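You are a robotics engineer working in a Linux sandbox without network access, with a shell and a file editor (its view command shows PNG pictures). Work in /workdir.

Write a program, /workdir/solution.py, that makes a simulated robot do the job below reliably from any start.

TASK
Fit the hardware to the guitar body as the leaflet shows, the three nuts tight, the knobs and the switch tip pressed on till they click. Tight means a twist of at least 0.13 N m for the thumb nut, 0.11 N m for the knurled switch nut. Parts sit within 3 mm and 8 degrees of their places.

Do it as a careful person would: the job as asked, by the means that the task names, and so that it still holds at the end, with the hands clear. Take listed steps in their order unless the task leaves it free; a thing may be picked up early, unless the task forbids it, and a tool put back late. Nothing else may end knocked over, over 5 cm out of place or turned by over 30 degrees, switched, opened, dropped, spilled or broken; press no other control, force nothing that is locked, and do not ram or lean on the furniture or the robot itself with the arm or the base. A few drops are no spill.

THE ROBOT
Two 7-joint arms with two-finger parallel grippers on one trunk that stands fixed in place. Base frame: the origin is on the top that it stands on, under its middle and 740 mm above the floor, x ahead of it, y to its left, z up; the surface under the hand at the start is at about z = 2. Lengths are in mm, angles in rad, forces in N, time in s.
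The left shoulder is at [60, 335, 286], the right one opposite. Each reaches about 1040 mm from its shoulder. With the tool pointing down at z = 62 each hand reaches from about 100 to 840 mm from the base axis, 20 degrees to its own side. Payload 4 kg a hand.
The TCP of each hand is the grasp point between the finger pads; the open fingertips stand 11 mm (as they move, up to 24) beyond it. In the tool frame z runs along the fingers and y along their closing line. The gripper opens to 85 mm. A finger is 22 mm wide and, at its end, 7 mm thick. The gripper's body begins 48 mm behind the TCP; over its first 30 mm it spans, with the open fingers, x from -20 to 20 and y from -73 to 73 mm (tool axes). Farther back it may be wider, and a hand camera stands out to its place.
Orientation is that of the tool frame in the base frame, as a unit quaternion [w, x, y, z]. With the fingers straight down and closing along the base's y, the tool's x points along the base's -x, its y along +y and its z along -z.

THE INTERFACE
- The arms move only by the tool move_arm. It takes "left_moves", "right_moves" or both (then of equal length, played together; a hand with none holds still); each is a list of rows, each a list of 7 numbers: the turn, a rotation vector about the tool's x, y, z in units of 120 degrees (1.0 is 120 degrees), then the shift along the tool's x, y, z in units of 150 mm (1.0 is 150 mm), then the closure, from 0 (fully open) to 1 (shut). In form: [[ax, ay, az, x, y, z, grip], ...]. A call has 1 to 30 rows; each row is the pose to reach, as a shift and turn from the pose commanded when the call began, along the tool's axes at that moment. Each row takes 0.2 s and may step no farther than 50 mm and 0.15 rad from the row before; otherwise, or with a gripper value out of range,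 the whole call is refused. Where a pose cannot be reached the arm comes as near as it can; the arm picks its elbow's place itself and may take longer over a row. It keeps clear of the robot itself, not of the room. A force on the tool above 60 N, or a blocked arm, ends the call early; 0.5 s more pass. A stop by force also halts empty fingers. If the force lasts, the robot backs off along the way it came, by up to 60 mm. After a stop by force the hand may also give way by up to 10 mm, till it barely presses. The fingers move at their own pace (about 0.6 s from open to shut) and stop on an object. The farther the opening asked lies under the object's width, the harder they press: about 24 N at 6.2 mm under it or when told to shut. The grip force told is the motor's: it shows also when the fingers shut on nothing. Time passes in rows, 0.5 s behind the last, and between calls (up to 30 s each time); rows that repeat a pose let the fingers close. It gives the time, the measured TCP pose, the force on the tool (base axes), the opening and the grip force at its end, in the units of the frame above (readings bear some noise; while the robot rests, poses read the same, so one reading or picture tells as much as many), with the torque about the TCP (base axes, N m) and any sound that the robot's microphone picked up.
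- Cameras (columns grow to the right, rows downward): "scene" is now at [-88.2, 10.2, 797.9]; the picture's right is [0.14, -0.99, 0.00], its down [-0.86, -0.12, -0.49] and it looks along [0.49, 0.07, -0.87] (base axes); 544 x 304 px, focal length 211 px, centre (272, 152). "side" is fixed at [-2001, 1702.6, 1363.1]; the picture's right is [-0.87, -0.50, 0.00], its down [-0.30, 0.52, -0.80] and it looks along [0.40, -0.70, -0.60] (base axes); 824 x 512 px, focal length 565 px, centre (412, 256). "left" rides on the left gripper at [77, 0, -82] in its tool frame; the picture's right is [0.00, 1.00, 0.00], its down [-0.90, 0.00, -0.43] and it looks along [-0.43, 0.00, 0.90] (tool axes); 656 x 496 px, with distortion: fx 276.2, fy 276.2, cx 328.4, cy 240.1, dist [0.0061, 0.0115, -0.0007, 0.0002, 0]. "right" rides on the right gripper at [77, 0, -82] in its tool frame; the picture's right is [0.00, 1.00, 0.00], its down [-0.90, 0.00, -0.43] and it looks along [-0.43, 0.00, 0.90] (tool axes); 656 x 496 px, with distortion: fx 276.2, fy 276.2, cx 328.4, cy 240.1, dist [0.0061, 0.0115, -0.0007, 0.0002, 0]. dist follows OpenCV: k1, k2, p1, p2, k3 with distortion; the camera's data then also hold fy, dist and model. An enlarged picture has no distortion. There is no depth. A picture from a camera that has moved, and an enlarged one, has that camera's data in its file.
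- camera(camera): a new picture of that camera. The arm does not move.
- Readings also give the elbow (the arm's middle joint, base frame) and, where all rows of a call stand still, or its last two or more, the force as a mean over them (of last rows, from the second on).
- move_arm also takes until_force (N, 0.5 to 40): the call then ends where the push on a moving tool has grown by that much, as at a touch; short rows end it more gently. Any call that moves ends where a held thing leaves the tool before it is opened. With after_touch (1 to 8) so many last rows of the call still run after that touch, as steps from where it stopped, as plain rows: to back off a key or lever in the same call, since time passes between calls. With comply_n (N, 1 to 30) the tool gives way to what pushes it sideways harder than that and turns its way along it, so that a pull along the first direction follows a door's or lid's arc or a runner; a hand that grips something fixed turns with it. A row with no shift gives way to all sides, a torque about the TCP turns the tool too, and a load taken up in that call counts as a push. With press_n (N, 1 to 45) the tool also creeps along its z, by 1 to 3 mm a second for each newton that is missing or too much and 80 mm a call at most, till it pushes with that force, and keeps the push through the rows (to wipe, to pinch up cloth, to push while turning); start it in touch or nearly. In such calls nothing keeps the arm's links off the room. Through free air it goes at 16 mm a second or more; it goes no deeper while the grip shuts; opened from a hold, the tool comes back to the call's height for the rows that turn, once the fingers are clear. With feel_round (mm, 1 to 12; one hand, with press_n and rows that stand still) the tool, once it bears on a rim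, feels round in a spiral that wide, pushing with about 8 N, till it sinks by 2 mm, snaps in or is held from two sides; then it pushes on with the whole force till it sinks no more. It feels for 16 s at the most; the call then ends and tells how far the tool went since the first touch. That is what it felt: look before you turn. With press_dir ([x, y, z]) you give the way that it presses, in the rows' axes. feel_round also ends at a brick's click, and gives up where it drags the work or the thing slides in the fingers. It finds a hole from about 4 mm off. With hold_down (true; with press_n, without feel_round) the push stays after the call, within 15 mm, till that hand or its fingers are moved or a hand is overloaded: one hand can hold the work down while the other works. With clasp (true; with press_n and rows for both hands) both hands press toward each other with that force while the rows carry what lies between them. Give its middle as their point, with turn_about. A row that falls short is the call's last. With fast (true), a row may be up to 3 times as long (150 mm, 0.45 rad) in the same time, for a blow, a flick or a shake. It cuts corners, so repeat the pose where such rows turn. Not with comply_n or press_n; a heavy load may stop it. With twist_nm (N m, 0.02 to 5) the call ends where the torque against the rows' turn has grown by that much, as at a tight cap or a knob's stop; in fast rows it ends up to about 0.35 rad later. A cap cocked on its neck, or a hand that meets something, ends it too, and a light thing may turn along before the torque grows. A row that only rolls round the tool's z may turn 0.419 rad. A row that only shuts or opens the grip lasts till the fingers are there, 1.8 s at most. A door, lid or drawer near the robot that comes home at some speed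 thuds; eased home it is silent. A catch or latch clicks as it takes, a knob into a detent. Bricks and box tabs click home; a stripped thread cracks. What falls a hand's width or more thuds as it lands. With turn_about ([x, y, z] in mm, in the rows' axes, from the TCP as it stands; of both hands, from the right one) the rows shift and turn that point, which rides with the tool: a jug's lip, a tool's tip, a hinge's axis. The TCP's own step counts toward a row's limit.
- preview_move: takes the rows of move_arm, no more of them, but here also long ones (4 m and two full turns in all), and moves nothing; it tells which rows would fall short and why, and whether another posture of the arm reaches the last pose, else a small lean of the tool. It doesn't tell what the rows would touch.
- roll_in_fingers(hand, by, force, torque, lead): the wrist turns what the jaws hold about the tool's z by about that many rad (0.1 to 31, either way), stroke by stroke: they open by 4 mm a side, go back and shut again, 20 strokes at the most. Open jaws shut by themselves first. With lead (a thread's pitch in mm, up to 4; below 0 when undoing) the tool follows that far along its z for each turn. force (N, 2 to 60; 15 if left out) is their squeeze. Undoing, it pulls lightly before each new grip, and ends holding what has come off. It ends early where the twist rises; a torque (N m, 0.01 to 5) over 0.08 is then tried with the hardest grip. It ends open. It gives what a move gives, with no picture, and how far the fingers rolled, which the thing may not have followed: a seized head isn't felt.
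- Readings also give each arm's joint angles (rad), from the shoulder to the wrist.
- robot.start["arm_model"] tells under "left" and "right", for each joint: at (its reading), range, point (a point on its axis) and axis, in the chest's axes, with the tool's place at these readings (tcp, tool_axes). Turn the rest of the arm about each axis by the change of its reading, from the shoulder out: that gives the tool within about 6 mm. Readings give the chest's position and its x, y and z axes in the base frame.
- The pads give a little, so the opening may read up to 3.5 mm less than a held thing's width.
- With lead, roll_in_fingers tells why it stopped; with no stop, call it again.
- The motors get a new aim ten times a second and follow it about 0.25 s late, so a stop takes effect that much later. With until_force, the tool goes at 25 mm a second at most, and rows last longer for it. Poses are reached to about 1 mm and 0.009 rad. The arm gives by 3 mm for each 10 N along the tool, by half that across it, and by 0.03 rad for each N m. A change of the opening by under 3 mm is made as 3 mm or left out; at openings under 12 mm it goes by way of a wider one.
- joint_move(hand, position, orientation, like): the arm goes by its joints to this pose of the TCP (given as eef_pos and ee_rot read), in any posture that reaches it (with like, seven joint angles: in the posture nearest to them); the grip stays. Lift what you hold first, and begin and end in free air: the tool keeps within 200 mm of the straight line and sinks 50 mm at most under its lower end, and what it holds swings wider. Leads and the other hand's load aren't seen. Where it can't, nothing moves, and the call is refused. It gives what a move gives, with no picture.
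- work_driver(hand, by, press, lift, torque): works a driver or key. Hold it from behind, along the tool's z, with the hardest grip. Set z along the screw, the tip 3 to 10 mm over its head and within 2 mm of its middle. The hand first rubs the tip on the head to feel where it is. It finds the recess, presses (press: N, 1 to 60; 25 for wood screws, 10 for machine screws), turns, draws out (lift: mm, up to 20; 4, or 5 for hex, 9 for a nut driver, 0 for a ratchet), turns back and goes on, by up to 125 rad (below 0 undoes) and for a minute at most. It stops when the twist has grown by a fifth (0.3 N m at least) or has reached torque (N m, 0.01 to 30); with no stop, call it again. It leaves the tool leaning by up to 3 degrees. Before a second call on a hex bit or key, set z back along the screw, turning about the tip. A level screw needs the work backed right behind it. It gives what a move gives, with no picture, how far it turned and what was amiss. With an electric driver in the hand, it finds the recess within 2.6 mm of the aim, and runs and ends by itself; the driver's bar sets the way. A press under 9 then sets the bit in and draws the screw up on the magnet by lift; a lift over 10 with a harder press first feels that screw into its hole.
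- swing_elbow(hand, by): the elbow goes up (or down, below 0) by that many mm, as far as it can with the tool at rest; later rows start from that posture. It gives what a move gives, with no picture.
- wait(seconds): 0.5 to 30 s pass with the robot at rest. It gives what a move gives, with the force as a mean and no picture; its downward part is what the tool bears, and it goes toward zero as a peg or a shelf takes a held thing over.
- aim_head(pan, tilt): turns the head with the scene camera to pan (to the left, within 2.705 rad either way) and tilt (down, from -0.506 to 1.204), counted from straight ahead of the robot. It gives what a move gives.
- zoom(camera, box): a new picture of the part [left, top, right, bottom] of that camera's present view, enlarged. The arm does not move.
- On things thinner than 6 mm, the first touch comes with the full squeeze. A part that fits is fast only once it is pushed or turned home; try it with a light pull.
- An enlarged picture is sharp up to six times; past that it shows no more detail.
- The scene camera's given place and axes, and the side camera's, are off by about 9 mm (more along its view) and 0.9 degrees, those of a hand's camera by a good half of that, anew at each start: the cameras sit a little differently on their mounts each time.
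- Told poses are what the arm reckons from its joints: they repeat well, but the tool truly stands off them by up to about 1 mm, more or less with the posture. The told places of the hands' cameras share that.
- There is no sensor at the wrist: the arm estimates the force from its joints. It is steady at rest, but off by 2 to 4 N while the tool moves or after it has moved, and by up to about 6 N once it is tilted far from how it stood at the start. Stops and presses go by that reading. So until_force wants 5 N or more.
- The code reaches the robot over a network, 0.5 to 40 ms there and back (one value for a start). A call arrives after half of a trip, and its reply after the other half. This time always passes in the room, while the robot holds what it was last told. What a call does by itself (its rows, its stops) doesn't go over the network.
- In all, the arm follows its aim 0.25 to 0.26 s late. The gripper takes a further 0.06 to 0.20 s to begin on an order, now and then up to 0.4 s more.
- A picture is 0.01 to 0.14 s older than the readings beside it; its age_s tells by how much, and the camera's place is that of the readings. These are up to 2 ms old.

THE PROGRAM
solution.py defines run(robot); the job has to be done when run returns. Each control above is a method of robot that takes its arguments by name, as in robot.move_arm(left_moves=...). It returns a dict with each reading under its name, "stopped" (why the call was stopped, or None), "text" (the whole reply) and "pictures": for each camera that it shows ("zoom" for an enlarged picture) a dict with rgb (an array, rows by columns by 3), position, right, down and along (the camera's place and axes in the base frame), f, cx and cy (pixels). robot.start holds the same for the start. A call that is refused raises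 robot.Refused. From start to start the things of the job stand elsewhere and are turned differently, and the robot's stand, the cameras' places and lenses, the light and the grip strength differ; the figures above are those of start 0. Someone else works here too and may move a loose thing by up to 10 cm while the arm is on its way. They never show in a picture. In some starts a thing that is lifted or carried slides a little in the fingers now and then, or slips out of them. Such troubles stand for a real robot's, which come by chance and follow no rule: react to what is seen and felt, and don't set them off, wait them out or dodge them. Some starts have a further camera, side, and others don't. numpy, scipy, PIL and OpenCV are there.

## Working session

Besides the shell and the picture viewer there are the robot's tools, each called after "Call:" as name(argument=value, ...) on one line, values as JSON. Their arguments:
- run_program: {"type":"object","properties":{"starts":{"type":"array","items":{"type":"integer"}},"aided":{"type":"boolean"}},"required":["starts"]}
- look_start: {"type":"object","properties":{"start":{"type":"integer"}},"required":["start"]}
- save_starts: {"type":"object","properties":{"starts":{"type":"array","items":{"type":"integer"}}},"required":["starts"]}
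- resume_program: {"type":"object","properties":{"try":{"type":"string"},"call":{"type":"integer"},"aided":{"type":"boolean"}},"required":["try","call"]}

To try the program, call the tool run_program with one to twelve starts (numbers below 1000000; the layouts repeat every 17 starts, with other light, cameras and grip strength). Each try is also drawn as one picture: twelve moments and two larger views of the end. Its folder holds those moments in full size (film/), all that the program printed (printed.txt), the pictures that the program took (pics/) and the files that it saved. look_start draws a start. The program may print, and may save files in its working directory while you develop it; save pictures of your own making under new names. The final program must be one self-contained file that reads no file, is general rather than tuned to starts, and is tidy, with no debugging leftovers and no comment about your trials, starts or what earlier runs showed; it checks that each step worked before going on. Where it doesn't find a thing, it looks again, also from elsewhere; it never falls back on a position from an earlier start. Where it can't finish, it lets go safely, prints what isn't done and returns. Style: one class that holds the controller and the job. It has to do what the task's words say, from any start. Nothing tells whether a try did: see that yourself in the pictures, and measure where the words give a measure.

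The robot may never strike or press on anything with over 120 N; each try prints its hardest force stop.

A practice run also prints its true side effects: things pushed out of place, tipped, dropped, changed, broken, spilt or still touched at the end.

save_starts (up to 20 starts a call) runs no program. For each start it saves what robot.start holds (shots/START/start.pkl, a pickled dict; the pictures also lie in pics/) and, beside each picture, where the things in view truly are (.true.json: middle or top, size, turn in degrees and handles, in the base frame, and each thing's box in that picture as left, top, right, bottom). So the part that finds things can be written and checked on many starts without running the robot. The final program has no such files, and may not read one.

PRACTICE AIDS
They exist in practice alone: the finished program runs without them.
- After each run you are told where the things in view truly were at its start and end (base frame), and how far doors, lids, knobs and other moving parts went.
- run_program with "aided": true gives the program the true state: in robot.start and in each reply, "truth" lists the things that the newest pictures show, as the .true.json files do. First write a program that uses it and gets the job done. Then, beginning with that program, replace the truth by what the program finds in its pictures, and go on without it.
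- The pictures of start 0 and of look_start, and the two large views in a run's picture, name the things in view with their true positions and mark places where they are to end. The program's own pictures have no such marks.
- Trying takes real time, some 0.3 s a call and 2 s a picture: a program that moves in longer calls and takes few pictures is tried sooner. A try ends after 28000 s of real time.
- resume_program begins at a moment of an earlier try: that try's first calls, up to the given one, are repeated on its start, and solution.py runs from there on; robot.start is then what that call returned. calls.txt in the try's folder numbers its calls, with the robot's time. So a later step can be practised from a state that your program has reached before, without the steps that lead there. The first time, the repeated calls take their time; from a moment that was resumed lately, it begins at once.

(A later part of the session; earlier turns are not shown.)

View /workdir/pics/a.png

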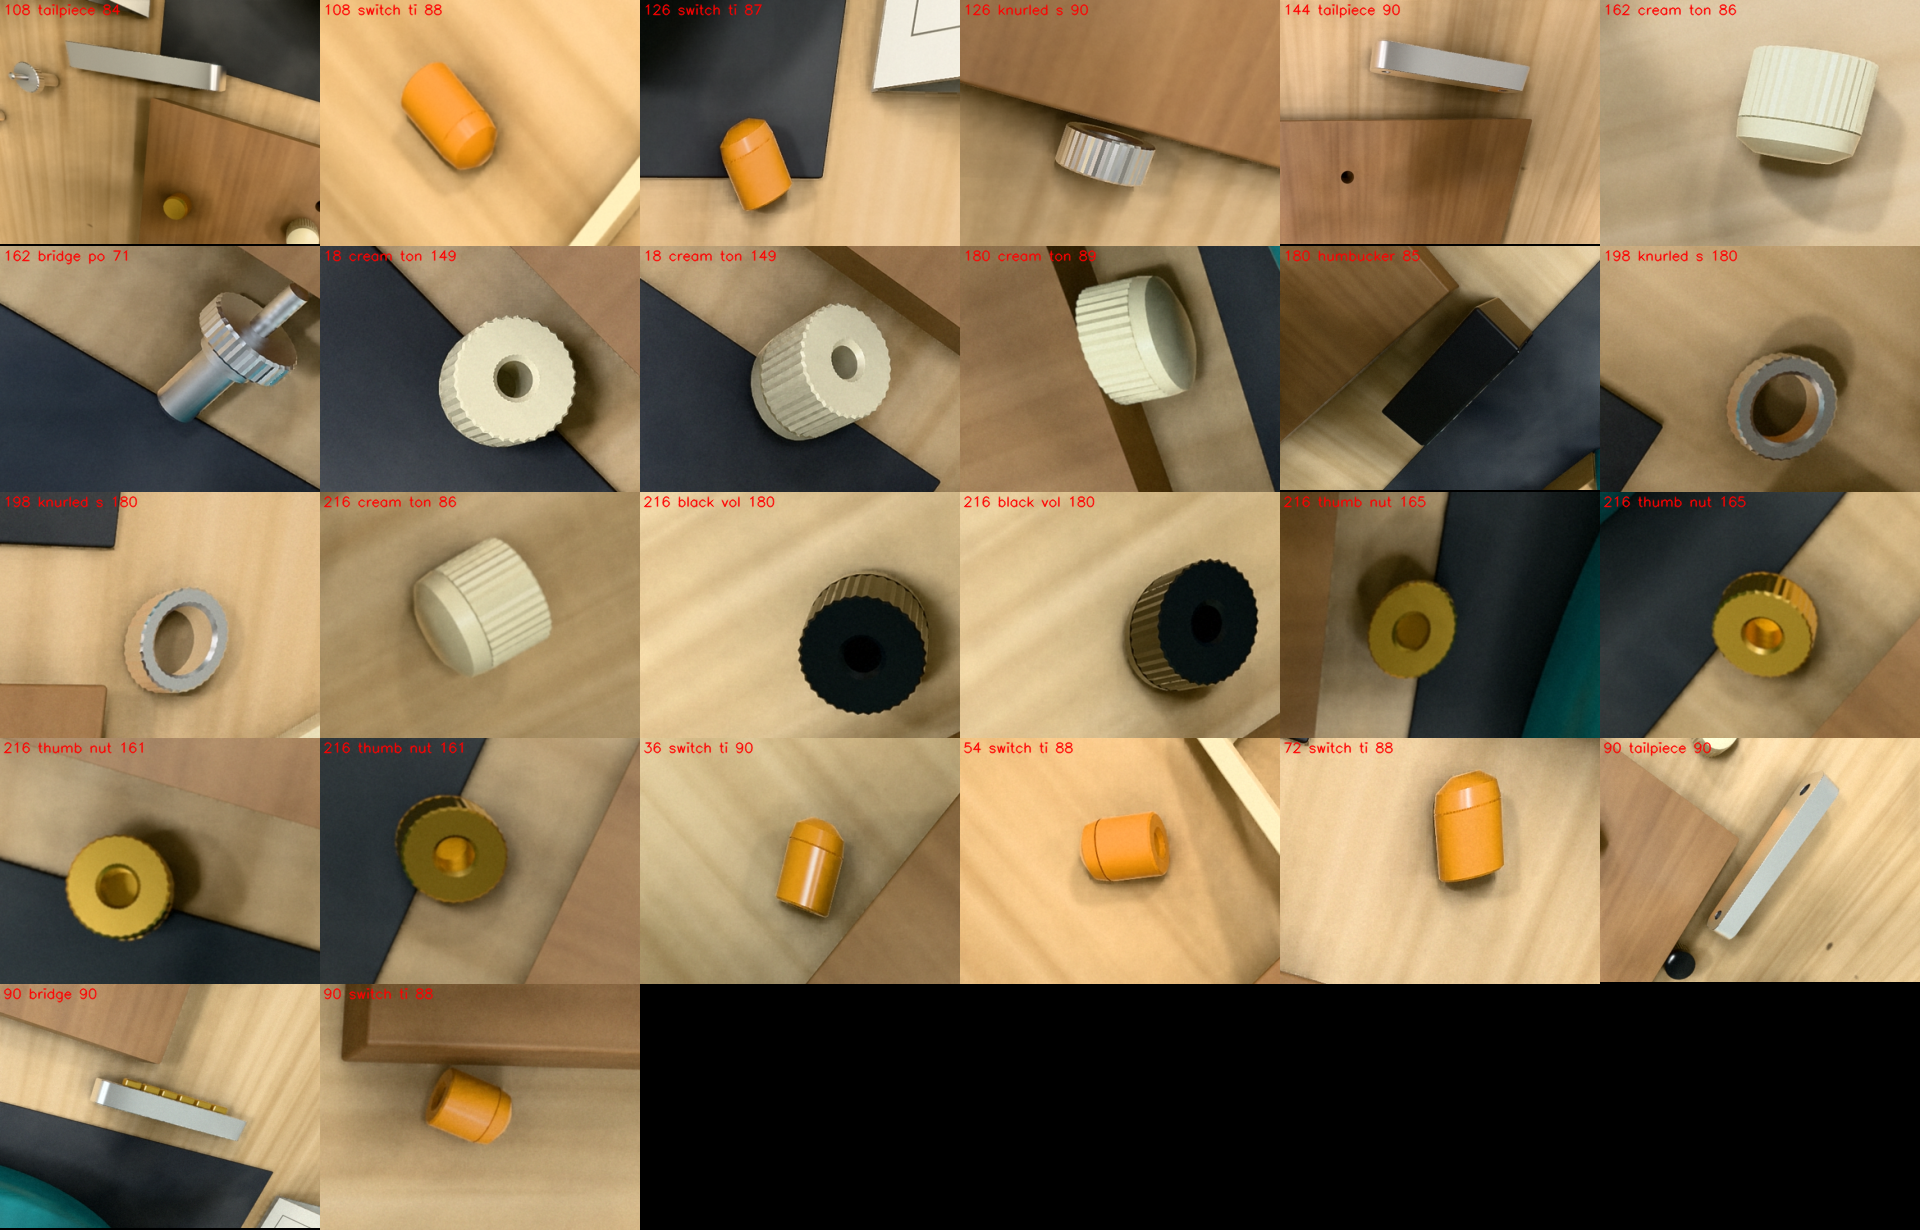

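```bash
cd /workdir/dev; ls -la . src; cat build.sh; cat src/*.py
```

```text
.:
total 80
drwxr-xr-x 3 agent agent  4096 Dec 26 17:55 .
drwxr-xr-x 7 agent agent  4096 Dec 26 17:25 ..
-rw-r--r-- 1 agent agent  3146 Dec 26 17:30 base0.py
-rwxr-xr-x 1 agent agent   161 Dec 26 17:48 build.sh
-rw-r--r-- 1 agent agent  2191 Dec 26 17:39 cal007.pkl
-rw-r--r-- 1 agent agent  3039 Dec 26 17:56 collect.py
-rw-r--r-- 1 agent agent 17108 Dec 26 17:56 fitter.py
-rw-r--r-- 1 agent agent   649 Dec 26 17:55 load.py
-rw-r--r-- 1 agent agent  1160 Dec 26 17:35 m1.py
-rw-r--r-- 1 agent agent  1963 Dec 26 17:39 m2.py
-rw-r--r-- 1 agent agent  1624 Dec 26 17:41 m3.py
-rw-r--r-- 1 agent agent   541 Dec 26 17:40 m4.py
-rw-r--r-- 1 agent agent   560 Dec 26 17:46 m5.py
-rw-r--r-- 1 agent agent  3149 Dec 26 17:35 meas.py
-rw-r--r-- 1 agent agent   878 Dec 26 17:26 mont.py
drwxr-xr-x 2 agent agent  4096 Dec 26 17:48 src

src:
total 36
drwxr-xr-x 2 agent agent 4096 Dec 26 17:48 .
drwxr-xr-x 3 agent agent 4096 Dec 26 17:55 ..
-rw-r--r-- 1 agent agent 1146 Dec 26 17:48 10_head.py
-rw-r--r-- 1 agent agent 2778 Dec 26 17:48 20_util.py
-rw-r--r-- 1 agent agent  872 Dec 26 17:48 30_init.py
-rw-r--r-- 1 agent agent 9213 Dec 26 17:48 40_arm.py
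-rw-r--r-- 1 agent agent 3099 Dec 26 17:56 50_views.py
#!/bin/bash
# usage: build.sh [extra dev file]
cd /workdir; cat dev/src/*.py > dev/fitter.py; cat dev/fitter.py "$@" > solution.py; python3 -c "import solution"
"""Fits the hardware to the guitar body in the order of the leaflet.

Every part is found by its colour, measured by fitting its outline to
close-ups from the hand cameras, stood upright if need be, measured again in
the fingers, and set on its place. Lengths are in mm, angles in rad; poses are
4 x 4 matrices in the base frame.
"""
from types import SimpleNamespace

import cv2
import numpy as np
from scipy.spatial.transform import Rotation

HANDS = ("left", "right")
UP = np.array([0.0, 0.0, 1.0])

# The arm, the gripper and the nominal place of the camera on it.
UPPER_ARM, FOREARM, WRIST_TO_TCP = 421.0, 314.0, 309.5
REACH = (258.0, 715.0)
FULL_OPENING = 85.0
PAD_HALF_WIDTH, PAD_LENGTH, PAD_THICKNESS, RUBBER = 11.0, 37.5, 6.6, 1.55
TOOL_DOWN = np.diag([1.0, -1.0, -1.0])
CAMERA_MOUNT = np.array([[0.0, -0.90226, -0.43119, 77.0],
                         [1.0, 0.0, 0.0, 0.0],
                         [0.0, -0.43119, 0.90226, -81.5],
                         [0.0, 0.0, 0.0, 1.0]])

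# The height map of the bench: its lower corner, its size and its cell.
MAP_CORNER, MAP_SHAPE, MAP_CELL = np.array([-300.0, -1400.0]), (650, 1400), 2.0


def turn(vector):
    """Rotation matrices from rotation vectors."""
    return Rotation.from_rotvec(vector).as_matrix()


def rotvec(matrix):
    return Rotation.from_matrix(matrix[..., :3, :3]).as_rotvec()


def frame(rotation=np.eye(3), origin=(0.0, 0.0, 0.0)):
    """Poses from rotations and origins; either may be a stack."""
    rotation, origin = np.asarray(rotation, float), np.asarray(origin, float)
    pose = np.zeros(np.broadcast_shapes(rotation.shape[:-2], origin.shape[:-1]) + (4, 4))
    pose[..., :3, :3], pose[..., :3, 3], pose[..., 3, 3] = rotation, origin, 1.0
    return pose


def shifted(pose, shift):
    return frame(pose[..., :3, :3], pose[..., :3, 3] + shift)


def carry(pose, points):
    """Points given in the frame of a pose, in the frame that holds the pose."""
    return np.asarray(points, float) @ pose[:3, :3].T + pose[:3, 3]


def within(pose, points):
    """The reverse of carry."""
    return (np.asarray(points, float) - pose[:3, 3]) @ pose[:3, :3]


def unit(vector):
    return vector / (np.linalg.norm(vector, axis=-1, keepdims=True) + 1e-12)


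def swing(start, goal):
    """The rotation vector of the shortest turn from one direction to another."""
    axis = np.cross(start, goal)
    return unit(axis) * np.arctan2(np.linalg.norm(axis), np.dot(start, goal))


def wrap(angle):
    return (angle + np.pi) % (2 * np.pi) - np.pi


def grid(*axes):
    """All combinations of the values on the axes, one in each row."""
    return np.stack(np.meshgrid(*axes, indexing="ij"), -1).reshape(-1, len(axes)).astype(float)


def fingertip(opening):
    """How far the fingertips stand beyond the TCP at this opening."""
    return np.sqrt(57.5 ** 2 - (opening / 2 - 5.7) ** 2) - 32.7


def gripper_points(opening):
    """Points on the fingers, and points on the rest of the hand, in the tool frame."""
    half, tip = opening / 2, fingertip(opening)
    pad = grid(np.linspace(-11, 11, 9), half + np.linspace(0, 6.6, 3), tip - np.array([0, 4, 9, 16, 26]))
    back = grid([-7, -2.5, 2.5, 7], [half + 10, half + 14], tip - np.array([7, 14, 26]))
    knuckle = grid([-14, 0, 14], half + np.array([0, 10, 20, 30]), [tip - 40])
    link = grid([-19, 0, 19], np.array([0.3, 0.65, 1.0]) * (half * 0.6 + 50), [-38, -62])
    fingers = np.vstack([pad, back, knuckle])
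    camera = grid([68, 84, 101], [-17, 0, 17], [-84, -114])
    rear = grid([-57, -40], [-25, 0, 25], [-79, -118])
    module = grid([55, 82], [-47, -16, 16, 47], [-142, -168])
    angle, height = grid(np.arange(10) * np.pi / 5, [-95, -130, -170, -215, -260, -310, -350]).T
    wrist = np.c_[45 * np.cos(angle), 45 * np.sin(angle), height]
    hand = np.vstack([link, link * [1, -1, 1], camera, rear, module, wrist])
    return np.vstack([fingers, fingers * [1, -1, 1]]), hand


ROUTE_STEP = np.array([0.06, 38.0, 38.0, 0.09, 0.09, 0.12])


class GuitarFitter:
    """The controller of the two arms and the job that they do."""

    def __init__(self, robot):
        self.robot = robot
        self.state = robot.start
        chest = np.array(robot.start["chest position"])
        axes = {hand: np.array(robot.start["arm_model"][hand]["point"]) for hand in HANDS}
        self.shoulder = {hand: chest + [*axes[hand][0, :2], axes[hand][1, 2]] for hand in HANDS}
        self.bias = {hand: np.zeros(3) for hand in HANDS}
        self.aim = {hand: self.reading(hand) for hand in HANDS}
        self.mount = {hand: CAMERA_MOUNT for hand in HANDS}
        self.closure = dict.fromkeys(HANDS, 0.0)
        self.load = dict.fromkeys(HANDS)
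        self.parked = dict.fromkeys(HANDS, False)
        self.set_heights(np.full(MAP_SHAPE, 120.0, np.float32))

    # ------------------------------------------------------------------ arms

    def reading(self, hand):
        """The pose of the tool, as last read."""
        w, x, y, z = self.state[hand + "_ee_rot"]
        rotation = Rotation.from_quat([x, y, z, w]).as_matrix()
        return frame(rotation, np.array(self.state[hand + "_eef_pos"]) + self.bias[hand])

    def opening(self, hand):
        return self.state[hand + "_grip_width"]

    def play(self, hand, poses, opening=None, **options):
        """Runs the tool through the poses; tells whether nothing stopped it."""
        if opening is not None:
            self.closure[hand] = float(np.clip(1 - opening / FULL_OPENING, 0, 1))
        for first in range(0, len(poses), 30):
            chunk = np.array(poses[first:first + 30])
            steps = np.linalg.inv(self.aim[hand]) @ chunk
            rows = np.c_[rotvec(steps) / np.radians(120), steps[:, :3, 3] / 150,
                         np.full(len(steps), self.closure[hand])]
            self.state = self.robot.move_arm(**{hand + "_moves": rows.tolist()}, **options)
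            self.aim[hand] = chunk[-1]
            if self.state["stopped"]:
                self.aim[hand] = self.reading(hand)
                return False
        return True

    def line(self, hand, goal, opening=None, step=30.0, rest=0, **options):
        """Moves the tool straight to a pose and lets it rest there for some rows."""
        poses = self.steps([self.aim[hand], goal], step) + [goal] * rest
        return self.play(hand, poses, opening, **options)

    def set_fingers(self, hand, opening):
        self.play(hand, [self.aim[hand]] * 2, opening)

    def settle(self, hand):
        """Lets the arm come to rest in free air, where its pose equals its aim."""
        self.state = self.robot.wait(seconds=1.2)
        self.aim[hand] = self.reading(hand)

    @staticmethod
    def steps(corners, step, angle=0.13):
        """Poses along straight lines through the corners, short enough for rows."""
        poses = []
        for start, goal in zip(corners, corners[1:]):
            shift = goal[:3, 3] - start[:3, 3]
            spin = rotvec(goal[:3, :3] @ start[:3, :3].T)
            count = int(np.ceil(max(np.linalg.norm(shift) / step, np.linalg.norm(spin) / angle, 1e-3)))
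            share = np.arange(1, count + 1)[:, None] / count
            poses += list(frame(turn(share * spin) @ start[:3, :3], start[:3, 3] + share * shift))
        return poses

    def wrist(self, hand, poses):
        """The wrist's place, counted from the shoulder."""
        return poses[..., :3, 3] - WRIST_TO_TCP * poses[..., :3, 2] - self.shoulder[hand]

    def strain(self, hand, poses):
        """How awkward tool poses are for an arm with its elbow up; inf if out of reach."""
        wrist = self.wrist(hand, poses)
        span, radius = np.linalg.norm(wrist, axis=-1), np.hypot(wrist[..., 0], wrist[..., 1])
        outward = unit(wrist * [1, 1, 0])
        cosine = (UPPER_ARM ** 2 + span ** 2 - FOREARM ** 2) / (2 * UPPER_ARM * span)
        rise = np.arctan2(wrist[..., 2], radius) + np.arccos(np.clip(cosine, -1, 1))
        forearm = unit(wrist - UPPER_ARM * (np.cos(rise)[..., None] * outward + np.sin(rise)[..., None] * UP))
        side = np.cross(UP, outward)
        along, aside, under = (np.sum(poses[..., :3, 2] * axis, -1)
                               for axis in (forearm, side, np.cross(side, forearm)))
        bend = np.arccos(np.clip(along, -1, 1))
        twist = np.arctan(aside / np.where(np.abs(under) < 1e-6, 1e-6, under))
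        hinge = np.cos(twist)[..., None] * side - np.sin(twist)[..., None] * np.cross(side, forearm)
        roll = np.abs(np.arctan2(np.sum(poses[..., :3, 0] * hinge, -1), -np.sum(poses[..., :3, 1] * hinge, -1)))
        bearing = np.abs(np.arctan2(wrist[..., 1], wrist[..., 0]))
        cost = (np.maximum(0, 330 - span) / 50) ** 2 + (np.maximum(0, span - 640) / 50) ** 2
        cost += 0.1 * roll + (np.maximum(0, roll - 2.2) / 0.5) ** 2 + (np.maximum(0, bend - 1.6) / 0.3) ** 2
        cost += twist ** 2 + (np.maximum(0, 0.4 - bend) / 0.25) ** 2 + (np.maximum(0, bearing - 1.5) / 0.4) ** 2
        feasible = (span > REACH[0]) & (span < REACH[1]) & (radius > 170) & (bend < 1.95) & (roll < 3.0)
        return np.where(feasible & (bearing < 2.2), cost, np.inf)

    def polar(self, hand, pose):
        """A pose as bearing and radius of the wrist, height of the TCP, lean and roll."""
        wrist = self.wrist(hand, pose)
        bearing = np.arctan2(wrist[1], wrist[0])
        axes = turn(-bearing * UP) @ pose[:3, :3]
        lean = swing(-UP, axes[:, 2])
        across = turn(-lean) @ axes[:, 0]
        return np.array([bearing, np.hypot(*wrist[:2]), pose[2, 3], *lean[:2], np.arctan2(across[1], across[0])])

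    def from_polar(self, hand, polar):
        """The reverse of polar; the tool leans about its TCP where the wrist would be out of reach."""
        bearing, radius, height, *lean, roll = polar
        axes = turn(bearing * UP) @ turn([*lean, 0]) @ turn(roll * UP) @ TOOL_DOWN
        outward = np.array([np.cos(bearing), np.sin(bearing), 0])
        place = self.shoulder[hand] + radius * outward + WRIST_TO_TCP * axes[:, 2]
        extra = np.array(sorted(np.arange(-0.6, 0.61, 0.02), key=abs))
        poses = frame(turn(extra[:, None] * np.cross(UP, outward)) @ axes, [*place[:2], height])
        span = np.linalg.norm(self.wrist(hand, poses), axis=1)
        return poses[np.argmin(np.abs(span - np.clip(span, REACH[0] - 4, REACH[1] + 4)))]

    def route(self, hand, goal):
        """Rows that take the tool up, round the shoulder above all things, and down to the goal."""
        start, end = self.polar(hand, self.aim[hand]), self.polar(hand, goal)
        joints = self.state[hand + "_joint angles"]
        wound = joints[6] * (-1 if hand == "left" else 1)
        start[5] = wound + wrap(start[5] - wound)
        legs = [[self.aim[hand], goal]] if np.abs((end - start) / [0.3, 120, 150, 0.3, 0.3, 1]).max() < 1 else []
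        for level in (0, 130, 170, 220, 280, 350):
            corners = [start, start.copy(), end.copy(), end]
            for corner in corners[1:3]:
                corner[2] = max(corner[2], level)
            legs.append([self.aim[hand]] + [
                self.from_polar(hand, a + (b - a) * share) for a, b in zip(corners, corners[1:])
                for share in np.linspace(0, 1, 1 + int(np.ceil(np.abs((b - a) / ROUTE_STEP).max())))[1:]] + [goal])
        routes = [self.steps(leg, 40.0) for leg in legs]
        ends = self.clearance(np.array([self.aim[hand], goal]), self.opening(hand), self.load[hand], wide=True)
        room = []
        for poses in routes:
            clear = self.clearance(np.array(self.steps([self.aim[hand]] + poses, 12.0)),
                                   self.opening(hand), self.load[hand], wide=True)
            room.append(clear.min())
            if room[-1] >= min(15.0, ends.min() - 1.0):
                return poses
        return routes[int(np.argmax(room))]

    def travel(self, hand, goal, opening=None):
        """Takes the tool through free air to a pose; tells whether it got there."""
        other = HANDS[1 - HANDS.index(hand)]
        if not self.parked[other]:
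            self.park(other)
        self.parked[hand] = False
        return self.fly(hand, goal, opening)

    def fly(self, hand, goal, opening=None):
        self.play(hand, self.route(hand, goal) + [goal] * 4, opening)
        if self.arrived(hand, goal):
            return True
        self.settle(hand)
        return False

    def arrived(self, hand, goal):
        miss = np.linalg.inv(goal) @ self.reading(hand)
        return np.linalg.norm(miss[:3, 3]) < 2.5 and np.linalg.norm(rotvec(miss)) < 0.02

    def park(self, hand):
        """Takes a hand out to its own side, clear of the other one."""
        side = 1 if hand == "left" else -1
        self.fly(hand, self.from_polar(hand, [side * 1.15, 360, 330, 0, 0, 0]))
        self.parked[hand] = True

    # ------------------------------------------------------------- obstacles

    @staticmethod
    def cells(points):
        index = np.rint((np.asarray(points)[..., :2] - MAP_CORNER) / MAP_CELL).astype(int)
        return np.clip(index[..., 0], 0, MAP_SHAPE[0] - 1), np.clip(index[..., 1], 0, MAP_SHAPE[1] - 1)

    def set_heights(self, heights):
        """Keeps a height map, and a copy with everything grown for the bulky parts of the hand."""
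        self.heights = heights
        self.grown = cv2.dilate(heights, np.ones((11, 11), np.uint8))

    def clearance(self, poses, opening, load=None, wide=False):
        """The height by which the hand, and the points that it carries, clear all things."""
        fingers, hand = gripper_points(opening)
        if load is not None:
            fingers = np.vstack([fingers, load])
        room = []
        for points, heights, spare in ((fingers, self.grown if wide else self.heights, 0), (hand, self.grown, 6)):
            placed = points @ np.swapaxes(poses[..., :3, :3], -1, -2) + poses[..., None, :3, 3]
            room.append((placed[..., 2] - heights[self.cells(placed)]).min(-1) - spare)
        return np.minimum(*room)

    # --------------------------------------------------------------- cameras

    def picture(self, hand, box):
        """An enlarged picture of a box in a hand camera's view."""
        shot = self.robot.zoom(camera=hand, box=[float(edge) for edge in box])["pictures"]["zoom"]
        axes = Rotation.from_matrix(np.c_[shot["right"], shot["down"], shot["along"]]).as_matrix()
        tool = frame(axes, shot["position"]) @ np.linalg.inv(CAMERA_MOUNT)
        return SimpleNamespace(hand=hand, rgb=shot["rgb"], tool=tool, eye=tool @ self.mount[hand], focal=shot["f"],
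                               centre=np.array([shot["cx"], shot["cy"]]) - 0.5, opening=self.opening(hand))

    def look(self, hand, point, radius):
        """A picture from where the hand stands, just wide enough for a ball round the point."""
        lens = self.robot.start["pictures"][hand]
        height, width = lens["rgb"].shape[:2]
        x, y, depth = within(self.reading(hand) @ self.mount[hand], point)
        half = np.clip(lens["f"] * radius * np.sqrt(x * x + y * y + depth * depth) / depth ** 2,
                       height / 12, height / 2.1) * np.array([width / height, 1])
        middle = np.clip(lens["f"] * np.array([x, y]) / depth + [lens["cx"], lens["cy"]], half, [width, height] - half)
        return self.picture(hand, [*(middle - half), *(middle + half)])

    def viewpoints(self, hand, point, direction, distance):
        """Tool poses that see the point from a direction, and what each costs."""
        eye = point + distance * unit(direction)
        outward = unit((point - self.shoulder[hand]) * [1, 1, 0])
        roll, lean, sway = grid(np.arange(24) * np.pi / 12, np.arange(-0.6, 0.91, 0.15), [-0.3, 0, 0.3]).T
        tilt = -lean[:, None] * np.cross(UP, outward) + sway[:, None] * outward
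        axes = turn(tilt) @ turn(roll[:, None] * UP) @ TOOL_DOWN
        poses = frame(axes, eye - axes @ CAMERA_MOUNT[:3, 3])
        x, y, depth = (-unit(direction) @ axes @ CAMERA_MOUNT[:3, :3]).T
        seen = (depth > 0) & (np.abs(x) < 0.45 * depth) & (y > -0.6 * depth) & (y < -0.08 * depth)
        poses, x, tilt = poses[seen], x[seen], tilt[seen]
        here = self.polar(hand, self.aim[hand])
        effort = np.array([np.abs(self.polar(hand, pose) - here)[3:].sum() for pose in poses])
        cost = self.strain(hand, poses) + 2 * x ** 2 + 2 * (tilt ** 2).sum(1) + 0.3 * effort
        return poses, np.where(self.clearance(poses, FULL_OPENING, wide=True) > 15, cost, np.inf)

    def view_from(self, hand, point, direction, distance, radius):
        """A picture of the point from about that direction and distance, or None."""
        outward = unit((point - self.shoulder[hand]) * [1, 1, 0])
        for spare, slant in ((0, 0), (40, 0), (0, 0.25), (0, -0.25), (90, 0), (60, 0.45), (60, -0.45), (160, 0)):
            poses, cost = self.viewpoints(hand, point, unit(direction) + slant * outward, distance + spare)
            if np.isfinite(cost).any() and self.travel(hand, poses[np.argmin(cost)]):
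                return self.look(hand, point, radius)
        return None
```

```bash
cd /workdir/dev; cat collect.py load.py mont.py; ls /workdir/runs
```

```text
import pickle, time
class Rec:
    """wraps robot; logs"""
    def __init__(s,r): s._r=r; s.start=r.start; s.Refused=r.Refused; s.truth={}; s.note(r.start); s.nz=0
    def note(s,o):
        for t in o.get('truth',[]) or []: s.truth[(t['name'],tuple(np.round(np.array(t['centre'])/8)))]=t
    def __getattr__(s,n):
        f=getattr(s._r,n)
        def g(**k):
            o=f(**k); s.note(o)
            if n=='zoom': s.nz+=1
            if o.get('stopped'): print('STOP',n,o['stopped'][:200])
            return o
        return g
NAMES={'humbucker':55,'pickup ring':62,'bridge post':36,'bridge':60,'tailpiece':66,'switch ring':36,'thumb nut':36,'black volume knob':36,'cream tone knob':36,'knurled switch nut':36,'switch tip':36}
def run(robot):
    robot=Rec(robot); f=GuitarFitter(robot); log=[]
    def keep(tag,v):
        if v is None: print('no view',tag[-1]); return
        log.append((tag,robot.nz-1,dict(hand=v.hand,tool=v.tool,focal=v.focal,centre=v.centre,opening=v.opening,joints=f.state[v.hand+'_joint angles'],reading=f.reading(v.hand))))
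    body=[t for t in robot.truth.values() if t['name']=='guitar body'][0]; by=body['centre'][1]
    H=np.zeros(MAP_SHAPE,np.float32); X,Y=np.meshgrid(MAP_CORNER[0]+2*np.arange(650),MAP_CORNER[1]+2*np.arange(1400),indexing='ij')
    H[:]=55; H[(Y>by+490)]=115
    H=np.maximum(H,np.where((np.abs(Y-by)<240)|(Y>by+480),np.clip((X-520)*1.38,0,270),0)); H[X>740]=2000
    for c,r in(((60,330),55),((60,-330),55),((-20,0),70)): H[np.hypot(X-c[0],Y-c[1])<r]=330
    f.set_heights(H.astype(np.float32))
    robot.aim_head(pan=2.5,tilt=-0.4); robot.camera(camera='scene')
    for h in HANDS:
        side=1 if h=='left' else -1
        ok=f.travel(h,f.from_polar(h,[side*0.2,340,330,0,-0.5,0]),85)
        keep(('fing',0),f.picture(h,[108,200,548,496]))
        keep(('fing',1),f.picture(h,[120,260,310,404])); keep(('fing',2),f.picture(h,[346,260,536,404]))
        f.play(h,[f.aim[h]]*8,30); keep(('fing',3),f.picture(h,[230,255,426,403]))
        f.play(h,[f.aim[h]]*3,85)
    spots=[np.array([x,by+dy,10.]) for i,dy in enumerate(np.arange(-450,451,225)) for x in ((220,490) if i%2==0 else (490,220))]
    def best(P,d,D):
        c={h:np.min(f.viewpoints(h,P,d,D)[1],initial=np.inf)+(0 if not f.parked[h] else 0.5) for h in HANDS}
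        return min(c,key=lambda h:(c[h],abs(np.linalg.norm((P-f.shoulder[h])[:2])-450)))
    for P in spots:
        h=best(P,UP,400); keep(('survey',P),f.view_from(h,P,UP,400,170))
    parts=sorted([t for t in robot.truth.values() if t['name'] in NAMES],key=lambda t:-t['centre'][1])
    print(len(parts),'parts')
    for t in parts:
        P=np.array(t['centre'])+np.random.randn(3)*[3,3,5]
        h=best(P,UP,190); o=unit((P-f.shoulder[h])*[1,1,0]); s=np.cross(UP,o)
        for d in(UP+0.3*s,UP-0.3*s):
            keep(('part',t,P),f.view_from(h,P,d,190,NAMES[t['name']]))
        if t['tilt']>45:
            keep(('part',t,P),f.view_from(h,P,UP-0.5*o,200,NAMES[t['name']]))
    pickle.dump((log,list(robot.truth.values())),open('log.pkl','wb'))
import sys,glob,pickle,cv2,numpy as np,importlib,time
sys.path.insert(0,'/workdir/dev')
from mont import mont
import fitter
from fitter import *
np.set_printoptions(precision=2, suppress=True, linewidth=200)
def load(run,kinds=None):
    log,truth=pickle.load(open(f'/workdir/runs/{run}/log.pkl','rb'))
    fs=sorted(glob.glob(f'/workdir/runs/{run}/pics/*zoom.png'),key=lambda f:int(f.split('/')[-1].split('_')[0]))
    out=[]
    for tag,i,d in log:
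        if kinds and tag[0] not in kinds: continue
        v=SimpleNamespace(**d); v.tag=tag; v.rgb=cv2.imread(fs[i])[...,::-1].copy(); v.eye=v.tool@CAMERA_MOUNT; out.append(v)
    return out,truth
import sys,cv2,numpy as np
def mont(ims,cols,w=None,out='/workdir/pics/a.png',labels=None):
    ims=[cv2.imread(i) if isinstance(i,str) else i for i in ims]
    if w: ims=[cv2.resize(i,(w,int(i.shape[0]*w/i.shape[1])),interpolation=cv2.INTER_AREA if w<i.shape[1] else cv2.INTER_CUBIC) for i in ims]
    H=max(i.shape[0] for i in ims);W=max(i.shape[1] for i in ims)
    rows=(len(ims)+cols-1)//cols
    o=np.zeros((H*rows,W*cols,3),np.uint8)
    for k,i in enumerate(ims):
        if i.ndim==2: i=cv2.cvtColor(i,cv2.COLOR_GRAY2BGR)
        y,x=divmod(k,cols); o[y*H:y*H+i.shape[0],x*W:x*W+i.shape[1]]=i
        if labels: cv2.putText(o,str(labels[k]),(x*W+3,y*H+14),0,0.45,(0,0,255),1,cv2.LINE_AA)
    cv2.imwrite(out,o)
if __name__=='__main__':
    cols=int(sys.argv[1]);w=int(sys.argv[2]); fs=sys.argv[3:]
    mont(fs,cols,w or None,labels=[f.split('/')[-1][:-4] for f in fs])
002_start0
003_start0
004_start0
005_start0
006_start0
006_start17
006_start34
007_start0
007_start7
007_start9
008_start0
009_start0
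009_start14
010_start108
010_start126
010_start144
010_start162
010_start18
010_start180
010_start198
010_start216
010_start36
010_start54
010_start72
010_start90
```

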